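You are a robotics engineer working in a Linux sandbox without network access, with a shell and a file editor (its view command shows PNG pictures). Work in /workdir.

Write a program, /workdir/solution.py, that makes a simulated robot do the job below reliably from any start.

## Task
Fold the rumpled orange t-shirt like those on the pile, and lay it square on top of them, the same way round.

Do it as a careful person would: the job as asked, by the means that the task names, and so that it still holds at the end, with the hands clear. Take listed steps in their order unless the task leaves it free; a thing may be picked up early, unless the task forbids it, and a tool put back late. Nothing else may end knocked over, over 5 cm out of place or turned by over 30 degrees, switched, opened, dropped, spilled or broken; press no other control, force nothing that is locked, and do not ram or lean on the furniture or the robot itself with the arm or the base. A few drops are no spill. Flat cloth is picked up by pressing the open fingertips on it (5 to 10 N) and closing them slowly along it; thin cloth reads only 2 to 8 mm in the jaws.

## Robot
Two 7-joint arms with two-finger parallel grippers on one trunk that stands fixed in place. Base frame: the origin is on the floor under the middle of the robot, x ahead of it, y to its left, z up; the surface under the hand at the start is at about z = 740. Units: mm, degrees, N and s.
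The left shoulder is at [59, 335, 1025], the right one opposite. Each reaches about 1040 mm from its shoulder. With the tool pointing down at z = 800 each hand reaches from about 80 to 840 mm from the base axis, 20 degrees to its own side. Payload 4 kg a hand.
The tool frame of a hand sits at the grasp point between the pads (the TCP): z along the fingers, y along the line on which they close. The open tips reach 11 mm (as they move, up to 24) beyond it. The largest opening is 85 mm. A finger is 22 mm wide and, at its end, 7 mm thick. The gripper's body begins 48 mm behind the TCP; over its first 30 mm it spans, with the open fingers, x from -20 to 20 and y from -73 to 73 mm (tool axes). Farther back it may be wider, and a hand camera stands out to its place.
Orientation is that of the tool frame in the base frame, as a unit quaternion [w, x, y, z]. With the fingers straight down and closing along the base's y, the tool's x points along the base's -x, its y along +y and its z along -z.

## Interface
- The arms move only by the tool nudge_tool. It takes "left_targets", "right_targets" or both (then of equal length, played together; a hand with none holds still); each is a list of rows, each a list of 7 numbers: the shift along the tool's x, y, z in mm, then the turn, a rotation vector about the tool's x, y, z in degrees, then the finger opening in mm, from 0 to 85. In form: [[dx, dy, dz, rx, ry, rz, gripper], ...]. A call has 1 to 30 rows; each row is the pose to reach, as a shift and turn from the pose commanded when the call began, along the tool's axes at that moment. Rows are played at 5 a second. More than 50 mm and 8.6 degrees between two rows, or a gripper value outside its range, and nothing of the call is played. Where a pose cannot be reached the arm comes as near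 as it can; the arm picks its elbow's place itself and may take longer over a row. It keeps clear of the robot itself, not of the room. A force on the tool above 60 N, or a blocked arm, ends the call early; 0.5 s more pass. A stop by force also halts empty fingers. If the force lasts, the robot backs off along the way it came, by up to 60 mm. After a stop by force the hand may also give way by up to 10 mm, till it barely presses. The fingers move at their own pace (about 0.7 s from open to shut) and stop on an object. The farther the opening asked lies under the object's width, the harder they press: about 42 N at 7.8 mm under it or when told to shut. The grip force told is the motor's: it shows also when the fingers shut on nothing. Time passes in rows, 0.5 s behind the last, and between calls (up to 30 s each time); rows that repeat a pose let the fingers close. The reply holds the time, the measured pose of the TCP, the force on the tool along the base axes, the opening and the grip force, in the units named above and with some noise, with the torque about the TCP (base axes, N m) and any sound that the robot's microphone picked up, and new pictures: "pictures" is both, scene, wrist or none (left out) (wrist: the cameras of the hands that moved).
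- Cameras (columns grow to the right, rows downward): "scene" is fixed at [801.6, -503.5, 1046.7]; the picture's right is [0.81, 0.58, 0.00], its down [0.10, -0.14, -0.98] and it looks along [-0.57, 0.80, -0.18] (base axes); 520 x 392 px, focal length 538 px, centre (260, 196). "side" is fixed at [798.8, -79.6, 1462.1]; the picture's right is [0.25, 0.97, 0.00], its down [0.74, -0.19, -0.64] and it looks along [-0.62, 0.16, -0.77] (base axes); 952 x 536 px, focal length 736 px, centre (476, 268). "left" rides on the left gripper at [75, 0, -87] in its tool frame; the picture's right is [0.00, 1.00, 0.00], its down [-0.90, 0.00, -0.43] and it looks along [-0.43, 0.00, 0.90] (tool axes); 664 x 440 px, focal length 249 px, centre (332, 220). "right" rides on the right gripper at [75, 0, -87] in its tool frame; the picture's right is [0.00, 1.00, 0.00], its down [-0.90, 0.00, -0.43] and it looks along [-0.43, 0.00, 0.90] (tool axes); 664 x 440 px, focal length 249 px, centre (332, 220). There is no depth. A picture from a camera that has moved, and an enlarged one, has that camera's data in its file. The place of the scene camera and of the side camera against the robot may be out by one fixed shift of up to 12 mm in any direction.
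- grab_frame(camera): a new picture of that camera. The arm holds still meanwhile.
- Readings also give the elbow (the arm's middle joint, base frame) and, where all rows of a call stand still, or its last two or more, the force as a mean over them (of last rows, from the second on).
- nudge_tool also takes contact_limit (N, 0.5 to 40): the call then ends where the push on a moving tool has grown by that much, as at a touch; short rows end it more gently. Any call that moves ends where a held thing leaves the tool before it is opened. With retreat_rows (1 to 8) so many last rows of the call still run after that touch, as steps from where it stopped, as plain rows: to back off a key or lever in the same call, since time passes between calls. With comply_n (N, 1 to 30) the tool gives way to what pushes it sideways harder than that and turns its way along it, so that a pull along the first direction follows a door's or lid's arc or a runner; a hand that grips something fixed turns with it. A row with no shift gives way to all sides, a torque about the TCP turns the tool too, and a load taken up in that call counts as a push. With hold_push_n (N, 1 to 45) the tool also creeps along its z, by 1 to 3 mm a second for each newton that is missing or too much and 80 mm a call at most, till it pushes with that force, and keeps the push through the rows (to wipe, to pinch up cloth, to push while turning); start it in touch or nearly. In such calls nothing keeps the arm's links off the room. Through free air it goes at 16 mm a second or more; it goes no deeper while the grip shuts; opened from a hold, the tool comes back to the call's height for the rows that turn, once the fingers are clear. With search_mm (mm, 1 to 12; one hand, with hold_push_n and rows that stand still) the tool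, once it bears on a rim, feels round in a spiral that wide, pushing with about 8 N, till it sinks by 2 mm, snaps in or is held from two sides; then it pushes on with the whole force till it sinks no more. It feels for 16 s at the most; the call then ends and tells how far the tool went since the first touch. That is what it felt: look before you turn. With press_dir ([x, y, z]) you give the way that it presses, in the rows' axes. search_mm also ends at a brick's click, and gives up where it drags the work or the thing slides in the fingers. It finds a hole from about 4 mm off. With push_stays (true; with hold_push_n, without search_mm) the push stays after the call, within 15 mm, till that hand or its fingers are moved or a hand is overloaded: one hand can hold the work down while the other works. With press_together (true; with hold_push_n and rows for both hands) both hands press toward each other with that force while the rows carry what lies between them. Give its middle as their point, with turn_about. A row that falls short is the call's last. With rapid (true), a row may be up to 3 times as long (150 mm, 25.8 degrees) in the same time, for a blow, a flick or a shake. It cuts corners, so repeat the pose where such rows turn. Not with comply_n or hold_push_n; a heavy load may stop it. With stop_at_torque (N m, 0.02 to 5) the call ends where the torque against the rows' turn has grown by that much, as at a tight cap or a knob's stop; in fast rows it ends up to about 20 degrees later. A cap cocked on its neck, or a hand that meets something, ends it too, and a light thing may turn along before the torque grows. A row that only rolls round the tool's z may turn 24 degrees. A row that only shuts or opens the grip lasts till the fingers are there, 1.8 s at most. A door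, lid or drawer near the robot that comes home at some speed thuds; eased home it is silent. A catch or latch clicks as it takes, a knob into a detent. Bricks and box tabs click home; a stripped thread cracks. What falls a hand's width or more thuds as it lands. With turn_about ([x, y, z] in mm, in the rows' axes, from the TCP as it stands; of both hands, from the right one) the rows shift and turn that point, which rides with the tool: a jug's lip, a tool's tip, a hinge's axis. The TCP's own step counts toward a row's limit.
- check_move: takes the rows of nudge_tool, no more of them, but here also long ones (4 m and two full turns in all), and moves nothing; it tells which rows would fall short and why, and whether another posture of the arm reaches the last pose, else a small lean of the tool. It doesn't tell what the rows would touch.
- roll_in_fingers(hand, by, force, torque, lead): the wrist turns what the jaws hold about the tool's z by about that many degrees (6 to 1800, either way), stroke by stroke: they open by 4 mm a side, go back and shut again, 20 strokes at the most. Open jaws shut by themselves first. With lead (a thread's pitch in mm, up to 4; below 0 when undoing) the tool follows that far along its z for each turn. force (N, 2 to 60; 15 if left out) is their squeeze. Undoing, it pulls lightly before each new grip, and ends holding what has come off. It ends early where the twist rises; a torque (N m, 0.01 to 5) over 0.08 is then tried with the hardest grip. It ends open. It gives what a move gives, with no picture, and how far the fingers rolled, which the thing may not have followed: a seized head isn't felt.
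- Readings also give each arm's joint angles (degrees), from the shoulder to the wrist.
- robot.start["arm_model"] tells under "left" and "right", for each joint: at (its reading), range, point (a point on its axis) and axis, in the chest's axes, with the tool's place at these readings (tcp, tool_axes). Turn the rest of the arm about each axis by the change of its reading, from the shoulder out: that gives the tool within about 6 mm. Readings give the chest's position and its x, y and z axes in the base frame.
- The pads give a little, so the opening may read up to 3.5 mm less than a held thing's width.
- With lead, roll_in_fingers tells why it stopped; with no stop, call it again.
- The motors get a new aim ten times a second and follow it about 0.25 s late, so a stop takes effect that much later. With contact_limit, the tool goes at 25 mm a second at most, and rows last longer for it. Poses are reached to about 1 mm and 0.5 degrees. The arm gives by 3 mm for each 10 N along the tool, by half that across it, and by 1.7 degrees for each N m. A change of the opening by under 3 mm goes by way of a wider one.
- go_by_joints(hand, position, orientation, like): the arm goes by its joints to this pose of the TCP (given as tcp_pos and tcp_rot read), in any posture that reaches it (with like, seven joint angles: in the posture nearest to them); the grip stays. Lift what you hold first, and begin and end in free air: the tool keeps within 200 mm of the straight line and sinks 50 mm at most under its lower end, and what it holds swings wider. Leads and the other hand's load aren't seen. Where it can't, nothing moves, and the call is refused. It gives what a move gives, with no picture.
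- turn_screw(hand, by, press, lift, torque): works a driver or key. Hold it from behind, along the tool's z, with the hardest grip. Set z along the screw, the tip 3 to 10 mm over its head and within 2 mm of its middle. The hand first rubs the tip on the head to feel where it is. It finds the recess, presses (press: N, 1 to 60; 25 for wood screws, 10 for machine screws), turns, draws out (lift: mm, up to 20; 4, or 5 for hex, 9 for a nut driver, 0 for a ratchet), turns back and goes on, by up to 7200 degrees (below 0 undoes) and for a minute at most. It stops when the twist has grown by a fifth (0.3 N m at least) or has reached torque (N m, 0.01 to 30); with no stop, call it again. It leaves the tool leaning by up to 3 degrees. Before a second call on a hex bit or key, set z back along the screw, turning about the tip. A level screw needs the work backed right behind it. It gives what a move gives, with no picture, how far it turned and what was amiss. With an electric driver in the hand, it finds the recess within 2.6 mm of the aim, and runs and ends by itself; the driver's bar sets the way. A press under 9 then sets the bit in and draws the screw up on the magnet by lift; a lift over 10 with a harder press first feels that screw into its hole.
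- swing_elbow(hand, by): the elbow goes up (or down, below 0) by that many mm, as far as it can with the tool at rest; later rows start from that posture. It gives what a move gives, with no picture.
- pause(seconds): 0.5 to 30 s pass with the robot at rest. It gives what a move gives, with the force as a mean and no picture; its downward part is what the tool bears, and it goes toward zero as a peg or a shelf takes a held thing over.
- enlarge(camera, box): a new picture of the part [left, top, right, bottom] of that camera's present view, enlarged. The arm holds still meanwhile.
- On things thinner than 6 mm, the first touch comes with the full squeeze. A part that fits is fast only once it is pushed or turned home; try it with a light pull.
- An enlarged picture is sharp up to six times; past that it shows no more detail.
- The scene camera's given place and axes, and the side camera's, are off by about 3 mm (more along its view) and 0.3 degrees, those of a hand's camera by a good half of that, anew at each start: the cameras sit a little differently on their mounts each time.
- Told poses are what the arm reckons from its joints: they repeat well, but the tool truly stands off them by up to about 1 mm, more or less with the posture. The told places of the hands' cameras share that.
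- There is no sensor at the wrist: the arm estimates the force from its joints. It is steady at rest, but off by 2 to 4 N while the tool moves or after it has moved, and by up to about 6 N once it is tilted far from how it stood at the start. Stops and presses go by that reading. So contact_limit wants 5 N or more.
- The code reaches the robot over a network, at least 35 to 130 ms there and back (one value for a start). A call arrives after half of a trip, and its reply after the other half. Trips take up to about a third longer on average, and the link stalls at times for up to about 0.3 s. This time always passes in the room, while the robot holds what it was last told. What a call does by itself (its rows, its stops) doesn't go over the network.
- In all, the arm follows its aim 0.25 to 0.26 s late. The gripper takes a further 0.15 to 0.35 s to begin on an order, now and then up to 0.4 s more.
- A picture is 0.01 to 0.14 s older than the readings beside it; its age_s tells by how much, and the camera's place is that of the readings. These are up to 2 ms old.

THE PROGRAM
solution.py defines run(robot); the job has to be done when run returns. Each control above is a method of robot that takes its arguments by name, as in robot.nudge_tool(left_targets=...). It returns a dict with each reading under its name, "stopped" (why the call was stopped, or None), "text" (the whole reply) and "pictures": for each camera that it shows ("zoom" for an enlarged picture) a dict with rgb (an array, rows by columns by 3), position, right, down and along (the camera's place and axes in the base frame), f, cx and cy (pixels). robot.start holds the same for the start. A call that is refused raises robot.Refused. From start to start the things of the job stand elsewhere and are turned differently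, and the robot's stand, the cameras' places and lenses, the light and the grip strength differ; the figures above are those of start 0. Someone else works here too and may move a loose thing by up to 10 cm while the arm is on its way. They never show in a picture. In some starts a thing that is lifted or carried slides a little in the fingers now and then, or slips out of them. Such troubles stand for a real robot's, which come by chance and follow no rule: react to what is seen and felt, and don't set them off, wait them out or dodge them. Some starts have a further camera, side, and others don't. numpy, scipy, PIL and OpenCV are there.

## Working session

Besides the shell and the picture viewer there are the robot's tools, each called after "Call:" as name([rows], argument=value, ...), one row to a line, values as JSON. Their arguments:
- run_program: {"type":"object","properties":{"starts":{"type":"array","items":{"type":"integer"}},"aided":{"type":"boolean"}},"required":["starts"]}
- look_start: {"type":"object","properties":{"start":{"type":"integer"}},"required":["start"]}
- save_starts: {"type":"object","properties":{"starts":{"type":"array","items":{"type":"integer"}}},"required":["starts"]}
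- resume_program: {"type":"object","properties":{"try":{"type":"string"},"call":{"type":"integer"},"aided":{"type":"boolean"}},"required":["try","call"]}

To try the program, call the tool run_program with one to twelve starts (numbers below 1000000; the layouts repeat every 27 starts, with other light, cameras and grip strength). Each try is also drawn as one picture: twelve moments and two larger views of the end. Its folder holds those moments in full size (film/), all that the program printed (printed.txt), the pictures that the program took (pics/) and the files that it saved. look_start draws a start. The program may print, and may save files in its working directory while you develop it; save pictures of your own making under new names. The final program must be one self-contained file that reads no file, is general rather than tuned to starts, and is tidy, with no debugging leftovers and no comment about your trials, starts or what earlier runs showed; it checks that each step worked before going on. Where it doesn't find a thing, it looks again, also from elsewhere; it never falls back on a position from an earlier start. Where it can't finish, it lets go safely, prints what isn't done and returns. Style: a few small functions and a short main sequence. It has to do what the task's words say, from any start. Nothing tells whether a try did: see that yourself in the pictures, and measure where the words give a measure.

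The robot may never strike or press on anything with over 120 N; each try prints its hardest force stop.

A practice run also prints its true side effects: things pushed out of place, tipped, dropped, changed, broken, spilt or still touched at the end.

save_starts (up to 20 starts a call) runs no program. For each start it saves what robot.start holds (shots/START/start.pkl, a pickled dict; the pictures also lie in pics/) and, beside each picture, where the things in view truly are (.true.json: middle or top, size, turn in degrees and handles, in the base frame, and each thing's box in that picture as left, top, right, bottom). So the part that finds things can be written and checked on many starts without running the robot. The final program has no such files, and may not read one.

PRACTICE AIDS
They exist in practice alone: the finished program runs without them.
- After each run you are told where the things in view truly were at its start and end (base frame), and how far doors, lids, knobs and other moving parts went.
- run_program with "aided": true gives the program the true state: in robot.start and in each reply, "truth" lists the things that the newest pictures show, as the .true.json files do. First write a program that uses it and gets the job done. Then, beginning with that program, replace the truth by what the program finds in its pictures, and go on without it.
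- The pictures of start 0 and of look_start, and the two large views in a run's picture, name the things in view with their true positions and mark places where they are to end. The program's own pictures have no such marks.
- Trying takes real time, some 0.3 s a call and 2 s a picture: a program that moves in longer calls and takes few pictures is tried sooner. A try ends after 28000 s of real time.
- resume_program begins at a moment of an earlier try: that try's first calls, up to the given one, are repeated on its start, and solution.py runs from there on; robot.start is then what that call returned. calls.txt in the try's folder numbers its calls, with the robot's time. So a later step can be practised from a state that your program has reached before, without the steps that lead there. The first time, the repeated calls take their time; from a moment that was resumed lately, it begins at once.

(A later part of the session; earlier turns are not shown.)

```bash
cd /workdir; mkdir -p dev v; cat > dev/ortho.py <<'E'
import numpy as np, cv2
def project(p, P):
    d=np.asarray(P,float)-np.asarray(p['position'])
    z=d@np.asarray(p['along'])
    return np.stack([p['cx']+p['f']*(d@np.asarray(p['right']))/z, p['cy']+p['f']*(d@np.asarray(p['down']))/z],-1), z
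def ortho(p, z=740, x=(100,1000), y=(-800,900), s=2.0):
    # image: up = +x, left = +y  (as seen from the robot)
    xs=np.arange(x[1],x[0],-s); ys=np.arange(y[1],y[0],-s)
    X,Y=np.meshgrid(xs,ys,indexing='ij')
    uv,d=project(p,np.stack([X,Y,np.full_like(X,z)],-1))
    uv[d<=0]=-10
    return cv2.remap(p['rgb'],uv[...,0].astype('f4')-.5,uv[...,1].astype('f4')-.5,cv2.INTER_LINEAR)
E
cat > /tmp/m.py <<'E'
import pickle,cv2,numpy as np
for k,r in enumerate([range(0,9),range(9,18),range(18,27)]):
    ims=[]
    for n in r:
        s=pickle.load(open(f'shots/{n}/start.pkl','rb'))
        im=np.hstack([s['pictures'][c]['rgb'] for c in('right','left')]).copy()
        cv2.putText(im,str(n),(10,40),0,1.5,(255,255,0),3)
        ims.append(cv2.resize(im,None,fx=.5,fy=.5,interpolation=cv2.INTER_AREA))
    cv2.imwrite(f'v/m{k}.png',np.vstack([np.hstack(ims[i:i+3]) for i in (0,3,6)])[...,::-1])
ims=[]
for n in range(25):
    s=pickle.load(open(f'shots/{n}/start.pkl','rb'))
    p=s['pictures']['side']; print(n,p['position'],p['along'],p['f'],p['rgb'].shape, s['pictures']['scene']['along'],s['pictures']['scene']['f'])
    ims.append(cv2.resize(p['rgb'],(380,214),interpolation=cv2.INTER_AREA))
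cv2.imwrite(f'v/side.png',np.vstack([np.hstack(ims[i:i+5]) for i in range(0,25,5)])[...,::-1])
E
python3 /tmp/m.py
```

```text
0 [ 798.8  -79.6 1462.1] [-0.6189  0.1602 -0.769 ] 736.3 (536, 952, 3) [-0.5713  0.8016 -0.1762] 538.5
1 [  77.7 -381.8 1463.2] [ 0.4875  0.5719 -0.6597] 736.3 (536, 952, 3) [ 0.0072 -0.931  -0.365 ] 538.5
2 [ 734.4  499.6 1393.2] [-0.4937 -0.5683 -0.6582] 736.3 (536, 952, 3) [ 0.5328 -0.803  -0.267 ] 538.5
3 [ 646.5  713.4 1359.6] [-0.4629 -0.6497 -0.603 ] 736.3 (536, 952, 3) [-0.6548  0.733  -0.1842] 538.5
4 [ 848.  -281.3 1438.9] [-0.556   0.4391 -0.7057] 736.3 (536, 952, 3) [-0.5244 -0.84   -0.1391] 538.5
5 [ 763.7  -32.6 1499.8] [-0.6204  0.0716 -0.781 ] 736.3 (536, 952, 3) [ 0.1047 -0.9171 -0.3848] 538.5
6 [ 858.1   86.5 1504.1] [-0.5694 -0.134  -0.8111] 736.3 (536, 952, 3) [-0.5992  0.7003 -0.3881] 538.5
7 [ 755.7 -309.8 1373.6] [-0.4771  0.5716 -0.6675] 736.3 (536, 952, 3) [ 0.3348 -0.8946 -0.2958] 538.5
8 [ 819.9 -367.7 1509.5] [-0.5675  0.2732 -0.7767] 736.3 (536, 952, 3) [ 0.6366  0.7585 -0.1393] 538.5
9 [ 824.2  317.9 1393.8] [-0.5535 -0.438  -0.7083] 731.5 (536, 952, 3) [ 0.6029 -0.785  -0.1425] 538.5
10 [ 840.5  264.  1404.3] [-0.6129 -0.3467 -0.71  ] 736.3 (536, 952, 3) [-0.4462  0.8112 -0.3779] 538.5
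11 [ 753.   538.  1456.2] [-0.4486 -0.6178 -0.6458] 736.3 (536, 952, 3) [ 0.1148  0.9606 -0.2533] 538.5
12 [ 917.2   -2.4 1450.8] [-0.6593 -0.0386 -0.7509] 736.3 (536, 952, 3) [-0.6311  0.7092 -0.3142] 538.5
13 [ 722.7 -378.1 1340.1] [-0.4935  0.6302 -0.5995] 736.3 (536, 952, 3) [-0.4376 -0.8666 -0.2398] 538.5
14 [ 867.4 -216.8 1517.1] [-0.6047  0.0179 -0.7962] 736.3 (536, 952, 3) [ 0.6972  0.6748 -0.2421] 538.5
15 [ 839.    75.1 1480.4] [-0.5726 -0.2906 -0.7666] 736.3 (536, 952, 3) [ 0.3746 -0.9109 -0.1728] 538.5
16 [ 750.4  350.4 1440. ] [-0.4603 -0.5061 -0.7294] 736.3 (536, 952, 3) [ 0.0629 -0.9804 -0.1869] 538.5
17 [  84.1  406.  1394. ] [ 0.5788 -0.611  -0.5401] 736.3 (536, 952, 3) [-0.5573 -0.7974 -0.2316] 538.5
18 [ 123.8  709.9 1386.3] [ 0.4145 -0.748  -0.5184] 736.3 (536, 952, 3) [-0.3547  0.8858 -0.2992] 538.5
19 [  -9.4 -391.6 1319.8] [ 0.7387  0.4764 -0.4769] 736.3 (536, 952, 3) [-0.5833 -0.7642 -0.2753] 538.5
20 [ 736.    96.9 1503. ] [-0.5297 -0.2697 -0.8042] 736.3 (536, 952, 3) [-0.3655  0.8697 -0.3318] 538.5
21 [ 813.3  377.6 1375.5] [-0.6307 -0.4529 -0.6302] 736.3 (536, 952, 3) [ 0.1509 -0.929  -0.3379] 538.5
22 [  16.3  397.  1497.1] [ 0.578  -0.4241 -0.6972] 736.3 (536, 952, 3) [-0.5148  0.835  -0.1945] 538.5
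23 [  92.5  432.7 1441.2] [ 0.5676 -0.5217 -0.6369] 736.3 (536, 952, 3) [-0.5323 -0.8314 -0.1595] 538.5
24 [ 821.8  473.8 1387.6] [-0.5613 -0.4942 -0.6639] 736.3 (536, 952, 3) [ 0.3508 -0.91   -0.2213] 538.5
```

View /workdir/v/m0.png

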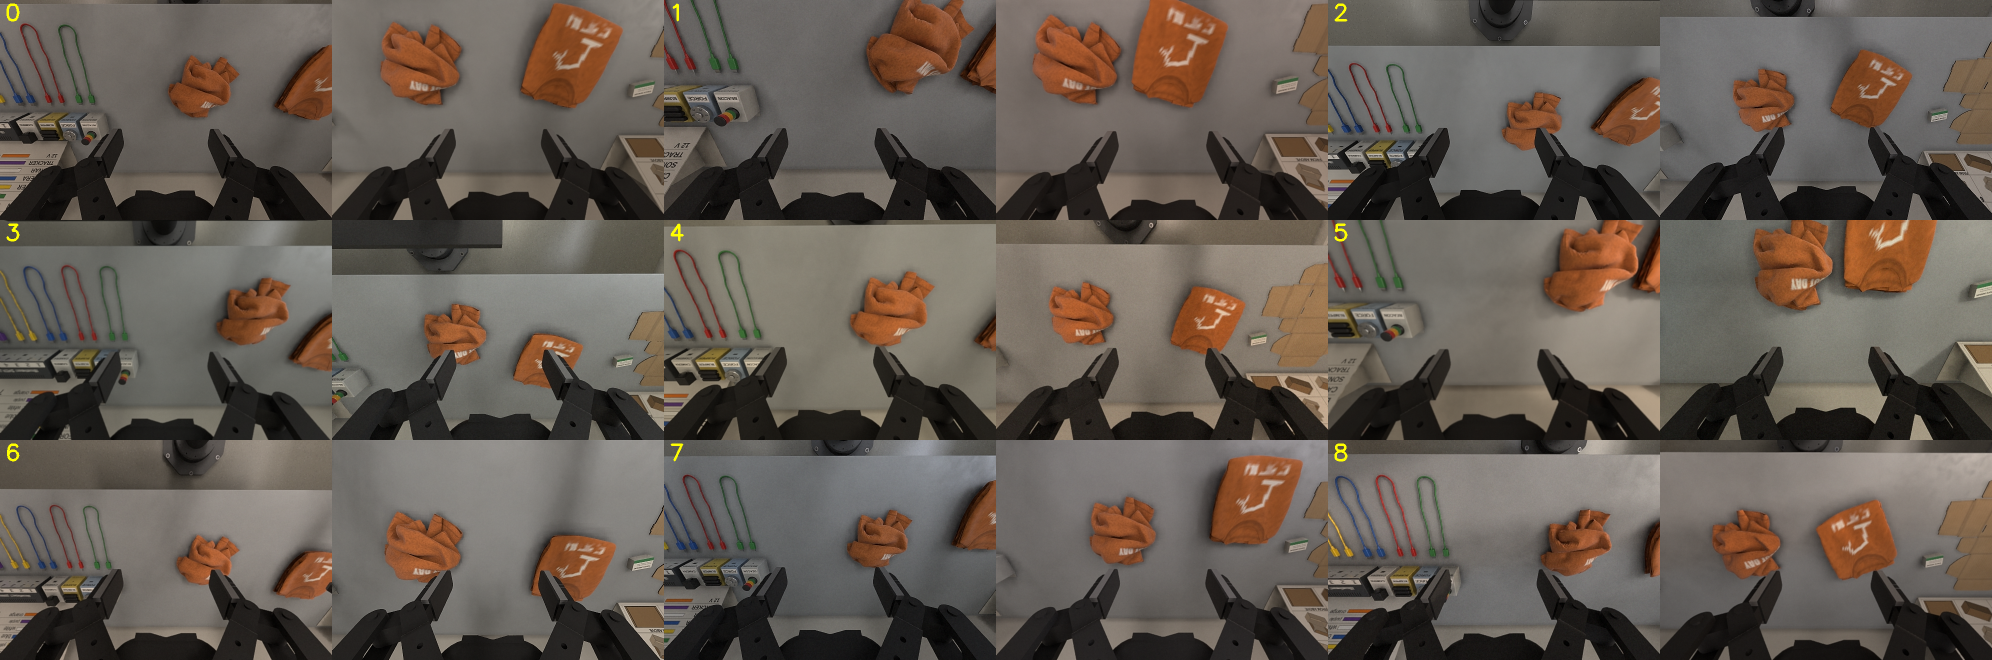

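View /workdir/v/side.png

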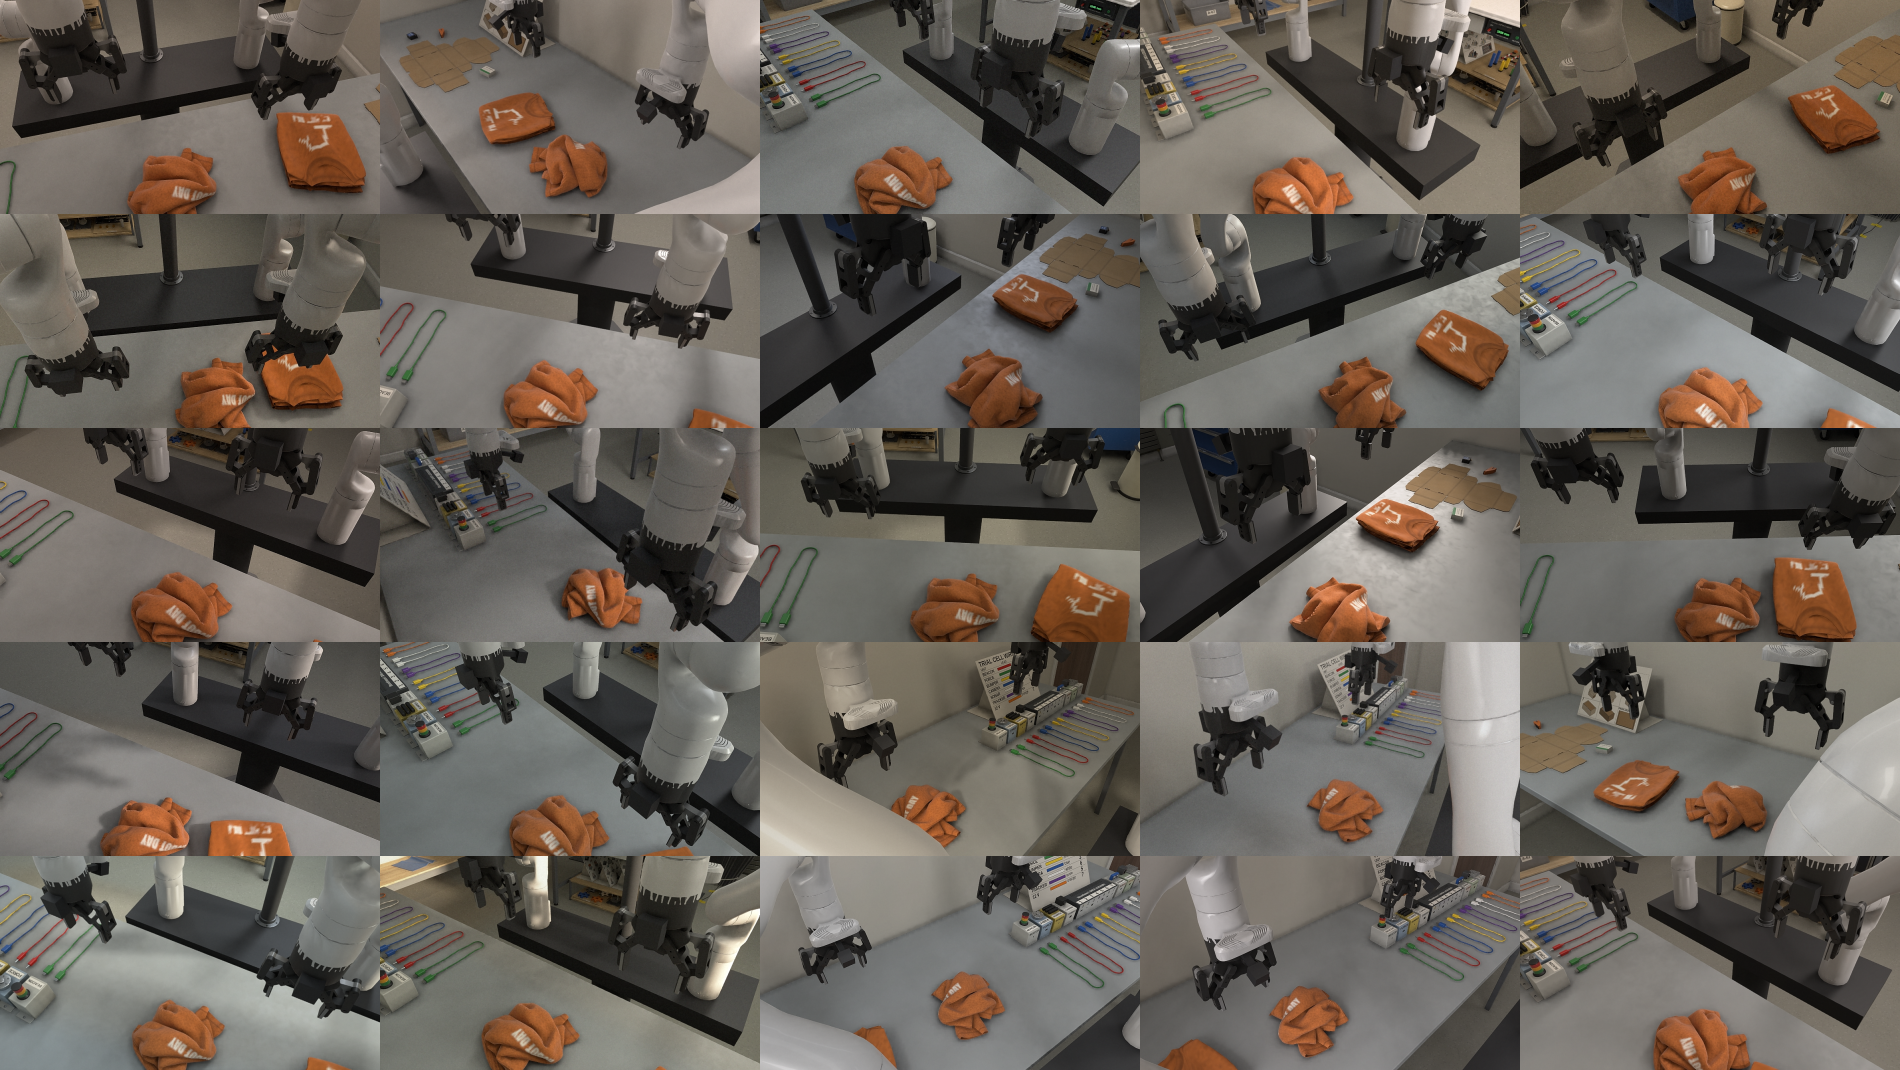

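```bash
cd /workdir; cat > /tmp/m.py <<'E'
import pickle,cv2,numpy as np,sys
sys.path.insert(0,'dev')
from ortho import *
ims=[]
for n in (0,6):
    s=pickle.load(open(f'shots/{n}/start.pkl','rb'))
    a=ortho(s['pictures']['left'],x=(100,1200),y=(-900,1000));b=ortho(s['pictures']['right'],x=(100,1200),y=(-900,1000))
    im=a.copy(); im[:,470:]=b[:,470:]
    for x in range(200,1200,100):
        cv2.line(im,(0,(1200-x)//2),(12,(1200-x)//2),(255,255,0)); cv2.putText(im,str(x),(14,(1200-x)//2+4),0,.4,(255,255,0))
    for y in range(-800,1000,100):
        cv2.line(im,((1000-y)//2,540),((1000-y)//2,550),(255,255,0)); cv2.putText(im,str(y),((1000-y)//2-14,535),0,.4,(255,255,0))
    ims.append(im)
cv2.imwrite('v/a.png',np.vstack(ims)[...,::-1])
E
python3 /tmp/m.py
```

```text
(no output)
```

View /workdir/v/a.png

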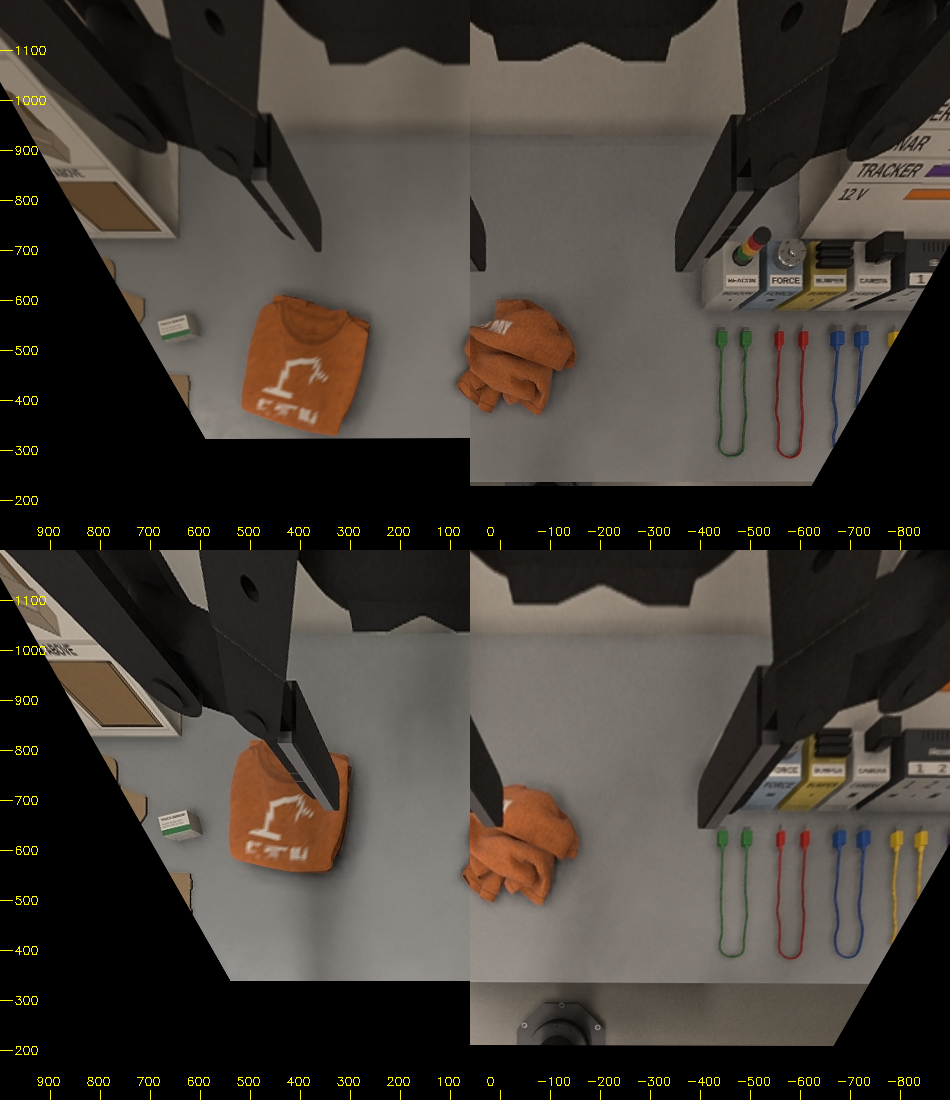

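```bash
cd /workdir; cat > dev/lib0.py <<'E'
import numpy as np, cv2, pickle, time
from scipy.spatial.transform import Rotation as Rot, Slerp
HANDS=('left','right')
DOWN=Rot.from_matrix([[-1,0,0],[0,1,0],[0,0,-1]])
def ori(yaw=0,pitch=0,roll=0):
    """tool down; pitch>0 points the fingers toward +x (before yaw); roll about tool z"""
    return Rot.from_euler('z',yaw,degrees=True)*Rot.from_euler('y',-pitch,degrees=True)*DOWN*Rot.from_euler('z',roll,degrees=True)
class Bot:
    def __init__(s,robot):
        s.r=robot; s.last=robot.start; s.grip={h:85.0 if robot.start[h+'_gripper_width']>80 else (0.0 if robot.start[h+'_gripper_force']>5 else robot.start[h+'_gripper_width']) for h in HANDS}; s.n=0; s.t0=time.time()
    def pos(s,h): return np.array(s.last[h+'_tcp_pos'],float)
    def rot(s,h):
        w,x,y,z=s.last[h+'_tcp_rot']; return Rot.from_quat([x,y,z,w])
    def log(s,tag=''):
        l=s.last
        print(f"[{l['time']:.1f}|{time.time()-s.t0:.0f}] {tag} stop={l['stopped']}",*[f"\n    {h[0]}: {l[h+'_tcp_pos']} F{l[h+'_wrist_force']} w{l[h+'_gripper_width']} g{l[h+'_gripper_force']} q{l[h+'_joint angles']}" for h in HANDS],flush=True)
    def move(s,step=45,turn=8,**kw):
        """left=[(pos,rot,grip),...] waypoints, played together"""
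        ways={h:kw.pop(h) for h in HANDS if h in kw}
        cur={h:(s.pos(h),s.rot(h),s.grip[h]) for h in ways}
        rows={h:[] for h in ways}
        for i in range(len(next(iter(ways.values())))):
            nxt={h:tuple(c if w is None else w for c,w in zip(cur[h],ways[h][i])) for h in ways}
            n=max(int(np.ceil(max(np.linalg.norm(np.asarray(nxt[h][0])-cur[h][0])/step,np.degrees((cur[h][1].inv()*nxt[h][1]).magnitude())/turn,1e-3))) for h in ways)
            for h in ways:
                rv=(cur[h][1].inv()*nxt[h][1]).as_rotvec()
                for k in range(1,n+1):
                    t=k/n
                    rows[h].append((cur[h][0]+(np.asarray(nxt[h][0])-cur[h][0])*t,cur[h][1]*Rot.from_rotvec(rv*t),cur[h][2]+(nxt[h][2]-cur[h][2])*t))
            cur={h:(np.asarray(nxt[h][0],float),nxt[h][1],nxt[h][2]) for h in ways}
        return s.play(rows,**kw)
    def play(s,rows,**kw):
        N=len(next(iter(rows.values())))
        for a in range(0,N,30):
            args={}
            for h in rows:
                p,R=s.pos(h),s.rot(h).inv()
                args[h+'_targets']=[[*map(float,R.apply(q-p)),*map(float,np.degrees((R*Q).as_rotvec())),float(g)] for q,Q,g in rows[h][a:a+30]]
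                s.grip[h]=args[h+'_targets'][-1][6]
            s.last=s.r.nudge_tool(**args,**kw)
            if s.last['stopped']: break
        return s.last
    def pic(s,cam,tag='',box=None):
        r=s.r.enlarge(camera=cam,box=box) if box else s.r.grab_frame(camera=cam)
        p=r['pictures']['zoom' if box else cam]
        if 'truth' in r: print('truth',tag,[t for t in r['truth'] if t['name']=='orange t-shirt'])
        return p
E
cat > dev/e1.py <<'E'
def run(robot):
    b=Bot(robot)
    b.move(left=[([480,375,1050],ori(0,-20),85)],right=[([480,-40,1050],ori(0,-20),85)]); b.log('look')
    b.pic('left'); b.pic('right')
    b.pic('left',box=[182,80,482,300]); b.pic('right',box=[182,80,482,300]); b.log('pics')
    b.move(left=[([480,375,1050],ori(0,0),50),([432,70,830],ori(0,0),50)],right=[([480,-300,1100],ori(0,0),85)]*2); b.log('above')
    b.move(left=[([432,70,775],ori(0,0),50)]); b.log('above')
    r=b.move(left=[([432,70,745],None,None)],step=5,contact_limit=6); b.log('touch'); print(r['text'])
    r=b.move(left=[(None,None,g) for g in (42,34,26,18,10,0,0,0)],hold_push_n=7); b.log('pinch'); print(r['text'])
    b.move(left=[([432,70,900],None,None)]); b.log('lift'); b.pic('left')
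    b.move(left=[([480,50,1150],ori(0,0),None),([550,0,1500],ori(-20,70),None)],right=[([480,-450,1100],ori(0,0),85),([480,-450,1150],ori(80,60),85)]); b.log('high')
    b.pic('right'); b.pic('scene'); b.pic('side'); b.pic('left')
    r=robot.pause(seconds=2); print(r['text'])
    b.pic('right')
    b.log('end')
E
cat dev/lib0.py dev/e1.py > solution.py
```

```text
(no output)
```

Call:
run_program(starts=[0], aided=true)

```text
start 0: the program ran to its end; ended at 26 s after 18 calls; force stops 0; side effects: day tee is still touched; picture: runs/003_start0/film.png
truly, at the start (base frame, mm): orange t-shirt middle [485.0, -40.0, 764.0], its own corners (two of the hem, then the upper outer ends) [[416.0, -38.0, 741.0], [442.0, -39.0, 742.0], [509.0, -91.0, 741.0], [432.0, 81.0, 741.0]], the middle of its top edge [540.0, 0.0, 742.0], 21% lying open; folded orange t-shirt middle [468.0, 375.0, 771.0], turned -104.0 degrees; folded orange t-shirt middle [478.0, 373.0, 750.0], turned -106.0 degrees
truly, at the end (base frame, mm): orange t-shirt middle [552.0, 6.0, 1053.0], its own corners (two of the hem, then the upper outer ends) [[569.0, 3.0, 971.0], [488.0, 2.0, 808.0], [625.0, 6.0, 846.0], [542.0, 11.0, 1345.0]], the middle of its top edge [532.0, 61.0, 1089.0], 13% lying open; green plug middle [521.0, -441.0, 746.0], turned -90.0 degrees
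truly, parts that move: brown mailer right inner wall turns from 90 (shut) to 0 (open) degrees: 0 at the start, 0 to 0 on the way, 0 at the end; brown mailer right wall top turns from 90 (shut) to 0 (open) degrees: 0 at the start, 0 to 0 on the way, 0 at the end
.0], [625.0, -5.0, 846.0], [542.0, 11.0, 1345.0]], 'lies_open': 0.13, 'neck': [530.0, 54.0, 1087.0]}]
truth  [{'name': 'orange t-shirt', 'centre': [550.0, 1.0, 1053.0], 'corners': [[441.0, -5.0, 861.0], [577.0, -104.0, 919.0], [625.0, 7.0, 869.0], [497.0, 79.0, 935.0]], 'top_z': 1362.0, 'own_corners': [[565.0, -2.0, 971.0], [480.0, -15.0, 811.0], [623.0, 0.0, 846.0], [542.0, 11.0, 1346.0]], 'lies_open': 0.13, 'neck': [529.0, 56.0, 1088.0]}]
truth  [{'name': 'orange t-shirt', 'centre': [548.0, 6.0, 1053.0], 'corners': [[438.0, 6.0, 861.0], [576.0, -97.0, 917.0], [623.0, 16.0, 868.0], [495.0, 87.0, 937.0]], 'top_z': 1362.0, 'own_corners': [[561.0, 3.0, 971.0], [475.0, -6.0, 811.0], [620.0, 9.0, 845.0], [542.0, 11.0, 1345.0]], 'lies_open': 0.13, 'neck': [527.0, 60.0, 1088.0]}]
truth  [{'name': 'orange t-shirt', 'centre': [547.0, 10.0, 1053.0], 'corners': [[436.0, 16.0, 862.0], [563.0, -92.0, 912.0], [619.0, 24.0, 868.0], [473.0, 92.0, 931.0]], 'top_z': 1362.0, 'own_corners': [[559.0, 8.0, 970.0], [472.0, 6.0, 811.0], [616.0, 17.0, 844.0], [542.0, 11.0, 1345.0]], 'lies_open': 0.13, 'neck': [526.0, 64.0, 1090.0]}]
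time: 26.0
left_tcp_pos: [523.8, 16.0, 1364.8]
left_tcp_rot: [0.359, 0.091, 0.927, -0.06]
left_wrist_force: [-1.3, -1.4, -3.7]
left_mean force: [-1.08, -1.55, -3.93]
left_torque: [0.22, -0.51, 0.35]
left_gripper_width: 2.9
left_gripper_force: 15.7
left_joint angles: [20.5, 17.0, -43.2, 45.6, 39.6, 86.3, 142.5]
left_elbow: [173.9, 295.0, 1428.0]
right_tcp_pos: [479.3, -449.4, 1127.2]
right_tcp_rot: [0.233, -0.334, 0.892, 0.195]
right_wrist_force: [1.6, -1.5, 0.7]
right_mean force: [1.73, -1.5, 0.73]
right_torque: [0.04, 0.2, 0.11]
right_gripper_width: 85.1
right_gripper_force: 0.0
right_joint angles: [-57.4, 79.8, -150.4, 81.5, 67.0, 117.4, 175.0]
right_elbow: [267.8, -687.8, 1102.2]
chest position: [0.1, -0.2, 1025.0]
chest axes: [[1.0, 0.0, 0.0], [0.0, 1.0, 0.0], [0.0, 0.0, 1.0]]
truth  [{'name': 'orange t-shirt', 'centre': [553.0, 6.0, 1053.0], 'corners': [[451.0, 16.0, 858.0], [579.0, -98.0, 917.0], [629.0, 0.0, 849.0], [503.0, 93.0, 937.0]], 'top_z': 1362.0, 'own_corners': [[569.0, 4.0, 971.0], [489.0, 3.0, 808.0], [625.0, 6.0, 846.0], [542.0, 11.0, 1345.0]], 'lies_open': 0.13, 'neck': [532.0, 61.0, 1089.0]}]
[22.9|110] end stop=None 
    l: [523.7, 15.7, 1365.2] F[-0.3, -0.3, -5.2] w2.9 g16.0 q[20.7, 17.1, -43.2, 45.4, 39.7, 86.6, 142.6] 
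    r: [479.4, -450.2, 1127.0] F[2.4, -1.2, 0.7] w85.1 g0.0 q[-57.4, 80.0, -150.6, 81.6, 67.1, 117.4, 175.0]
```

```bash
cd /workdir; ls runs/003_start0 runs/003_start0/*/; cat runs/003_start0/calls.txt | cut -c1-200; grep -v '^truth' runs/003_start0/printed.txt | grep -v -e '^chest' -e '^right_' | head -70
```

```text
runs/003_start0:
calls.txt
film
film.png
pics
printed.txt
solution.py

runs/003_start0/film/:
00_0s.png
01_0s.png
02_6s.png
03_6s.png
04_18s.png
05_18s.png
06_23s.png
07_23s.png
08_23s.png
09_23s.png
10_26s.png
11_26s.png

runs/003_start0/pics/:
000_left.json
000_left.png
000_right.json
000_right.png
000_scene.json
000_scene.png
000_side.json
000_side.png
002_left.json
002_left.png
003_right.json
003_right.png
004_zoom.json
004_zoom.png
005_zoom.json
005_zoom.png
013_left.json
013_left.png
015_right.json
015_right.png
017_scene.json
017_scene.png
018_side.json
018_side.png
019_left.json
019_left.png
021_right.json
021_right.png
1 1.6 s nudge_tool
2 1.7 s grab_frame
3 1.9 s grab_frame
4 2.0 s enlarge
5 2.1 s enlarge
6 6.5 s nudge_tool
7 8.3 s nudge_tool
8 9.8 s nudge_tool
9 18.0 s nudge_tool
10 19.2 s nudge_tool
11 19.3 s grab_frame
12 22.9 s nudge_tool
13 23.0 s grab_frame
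14 23.1 s grab_frame
15 23.2 s grab_frame
16 23.4 s grab_frame
17 26.0 s pause
18 26.1 s grab_frame
[1.6|1] look stop=None 
    l: [479.9, 374.8, 1049.7] F[-0.9, 1.0, -1.3] w85.1 g0.0 q[-25.1, 36.2, -39.5, 66.2, 18.2, 104.4, 169.1] 
    r: [479.3, -40.0, 1049.6] F[-1.1, -1.2, -0.2] w85.1 g0.2 q[14.5, 48.2, -43.2, 44.7, 16.4, 109.5, 133.3]
[1.6|3] pics stop=None 
    l: [479.9, 374.8, 1049.7] F[-0.9, 1.0, -1.3] w85.1 g0.0 q[-25.1, 36.2, -39.5, 66.2, 18.2, 104.4, 169.1] 
    r: [479.3, -40.0, 1049.6] F[-1.1, -1.2, -0.2] w85.1 g0.2 q[14.5, 48.2, -43.2, 44.7, 16.4, 109.5, 133.3]
[6.5|6] above stop=None 
    l: [432.5, 71.9, 828.3] F[0.6, 0.0, -0.2] w50.4 g0.1 q[12.1, 40.5, -35.1, 101.6, 30.5, 47.9, 118.2] 
    r: [480.6, -299.9, 1099.6] F[-0.2, -1.1, -0.9] w85.1 g0.0 q[-28.7, 20.8, -48.3, 78.2, 15.2, 87.5, 161.9]
[8.3|11] above stop=None 
    l: [431.1, 69.4, 775.0] F[0.5, 1.8, -1.2] w50.4 g0.1 q[14.8, 45.7, -31.2, 103.8, 34.9, 40.5, 114.3] 
    r: [480.6, -299.9, 1099.6] F[0.2, -0.4, -0.5] w85.1 g0.0 q[-28.7, 20.8, -48.3, 78.2, 15.2, 87.5, 161.9]
[9.8|19] touch stop=stopped in row 4 (left hand): the force on the tool changed by as much as was asked; the commanded pose now lies on the row's line, as far along as the tool got 
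    l: [432.0, 69.3, 767.4] F[-0.7, 0.0, 1.4] w50.4 g0.8 q[15.0, 46.5, -30.7, 103.9, 35.6, 39.4, 113.9] 
    r: [480.6, -299.9, 1099.7] F[-0.1, 0.3, 0.5] w85.1 g0.0 q[-28.7, 20.8, -48.3, 78.2, 15.2, 87.5, 161.9]
time: 9.8
left_tcp_pos: [432.0, 69.3, 767.4]
left_tcp_rot: [0.001, 0.001, 1.0, -0.001]
left_wrist_force: [-0.7, 0.0, 1.4]
left_torque: [0.09, -0.21, 0.04]
left_gripper_width: 50.4
left_gripper_force: 0.8
left_joint angles: [15.0, 46.5, -30.7, 103.9, 35.6, 39.4, 113.9]
left_elbow: [354.1, 258.1, 1316.8]
left joints allow a turn about the tool's z of: [90.0, -360.0]
stopped in row 4 (left hand): the force on the tool changed by as much as was asked; the commanded pose now lies on the row's line, as far along as the tool got
[18.0|63] pinch stop=None 
    l: [432.5, 67.7, 769.6] F[0.7, -1.8, 6.4] w2.9 g16.2 q[14.8, 46.2, -31.0, 104.1, 35.7, 39.1, 114.1] 
    r: [480.5, -300.0, 1099.7] F[-0.3, 0.4, -0.3] w85.1 g0.1 q[-28.7, 20.8, -48.3, 78.2, 15.2, 87.5, 161.9]
time: 18.0
left_tcp_pos: [432.5, 67.7, 769.6]
left_tcp_rot: [0.003, 0.003, 1.0, -0.004]
left_wrist_force: [0.7, -1.8, 6.4]
left_mean force: [-0.09, 0.01, 6.99]
left_torque: [-0.05, -0.21, 0.08]
left_gripper_width: 2.9
left_gripper_force: 16.2
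left_joint angles: [14.8, 46.2, -31.0, 104.1, 35.7, 39.1, 114.1]
left_elbow: [353.0, 259.0, 1318.1]
left joints allow a turn about the tool's z of: [90.0, -360.0]
[19.2|71] lift stop=None 
    l: [431.9, 71.0, 895.5] F[-0.6, 2.5, -3.4] w2.9 g15.8 q[8.4, 35.0, -40.5, 97.4, 26.2, 57.2, 122.0] 
    r: [480.6, -299.9, 1099.7] F[0.4, 0.0, -0.6] w85.1 g0.0 q[-28.7, 20.8, -48.3, 78.2, 15.2, 87.5, 161.9]
[22.9|92] high stop=None 
    l: [523.7, 15.7, 1365.2] F[-0.3, -0.3, -5.2] w2.9 g16.0 q[20.7, 17.1, -43.2, 45.4, 39.7, 86.6, 142.6] 
    r: [479.4, -450.2, 1127.0] F[2.4, -1.2, 0.7] w85.1 g0.0 q[-57.4, 80.0, -150.6, 81.6, 67.1, 117.4, 175.0]
time: 26.0
left_tcp_pos: [523.8, 16.0, 1364.8]
left_tcp_rot: [0.359, 0.091, 0.927, -0.06]
left_wrist_force: [-1.3, -1.4, -3.7]
left_mean force: [-1.08, -1.55, -3.93]
left_torque: [0.22, -0.51, 0.35]
left_gripper_width: 2.9
left_gripper_force: 15.7
left_joint angles: [20.5, 17.0, -43.2, 45.6, 39.6, 86.3, 142.5]
left_elbow: [173.9, 295.0, 1428.0]
[22.9|110] end stop=None 
    l: [523.7, 15.7, 1365.2] F[-0.3, -0.3, -5.2] w2.9 g16.0 q[20.7, 17.1, -43.2, 45.4, 39.7, 86.6, 142.6] 
    r: [479.4, -450.2, 1127.0] F[2.4, -1.2, 0.7] w85.1 g0.0 q[-57.4, 80.0, -150.6, 81.6, 67.1, 117.4, 175.0]
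```

View /workdir/runs/003_start0/film.png

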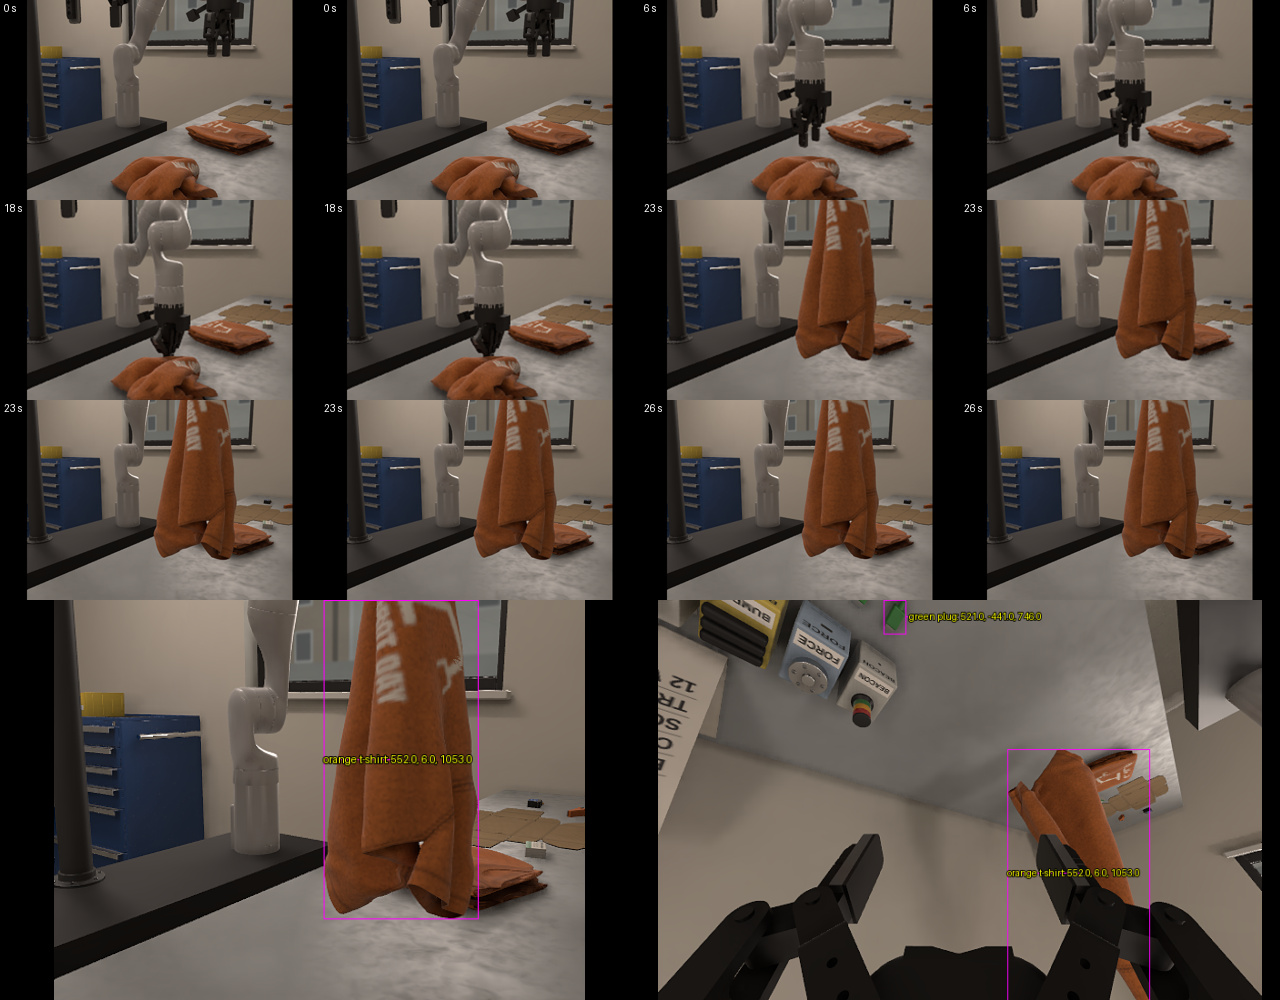

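```bash
cd /workdir; cat > dev/tile.py <<'E'
import sys,cv2,numpy as np
# tile.py out cols height files...
out,cols,H=sys.argv[1],int(sys.argv[2]),int(sys.argv[3])
ims=[]
for f in sys.argv[4:]:
    im=cv2.imread(f); s=H/im.shape[0]; im=cv2.resize(im,None,fx=s,fy=s,interpolation=cv2.INTER_AREA if s<1 else cv2.INTER_CUBIC)[:H]
    p=f.split('/'); cv2.putText(im,(p[1]+' ' if len(p)>2 else '')+p[-1][:-4],(4,14),0,.45,(0,255,255),1); ims.append(im)
rows=[np.hstack([np.pad(i,((0,H-i.shape[0]),(0,2),(0,0))) for i in ims[a:a+cols]]) for a in range(0,len(ims),cols)]
W=max(r.shape[1] for r in rows)
cv2.imwrite(out,np.vstack([np.pad(r,((0,2),(0,W-r.shape[1]),(0,0))) for r in rows]))
E
P=runs/003_start0/pics; cat $P/004_zoom.json; python3 -c "
import cv2;print(cv2.imread('$P/004_zoom.png').shape)"; python3 dev/tile.py v/a.png 2 500 $P/004_zoom.png $P/005_zoom.png $P/013_left.png $P/018_side.png
```

```text
{"position": [439.5, 375.2, 1157.3], "right": [0.0004, 1.0, -0.0007], "down": [0.9955, -0.0003, 0.0952], "along": [0.0952, -0.0007, -0.9955], "f": 498.8, "cx": 332.0, "cy": 280.0, "age_s": 0.03}(440, 664, 3)
```

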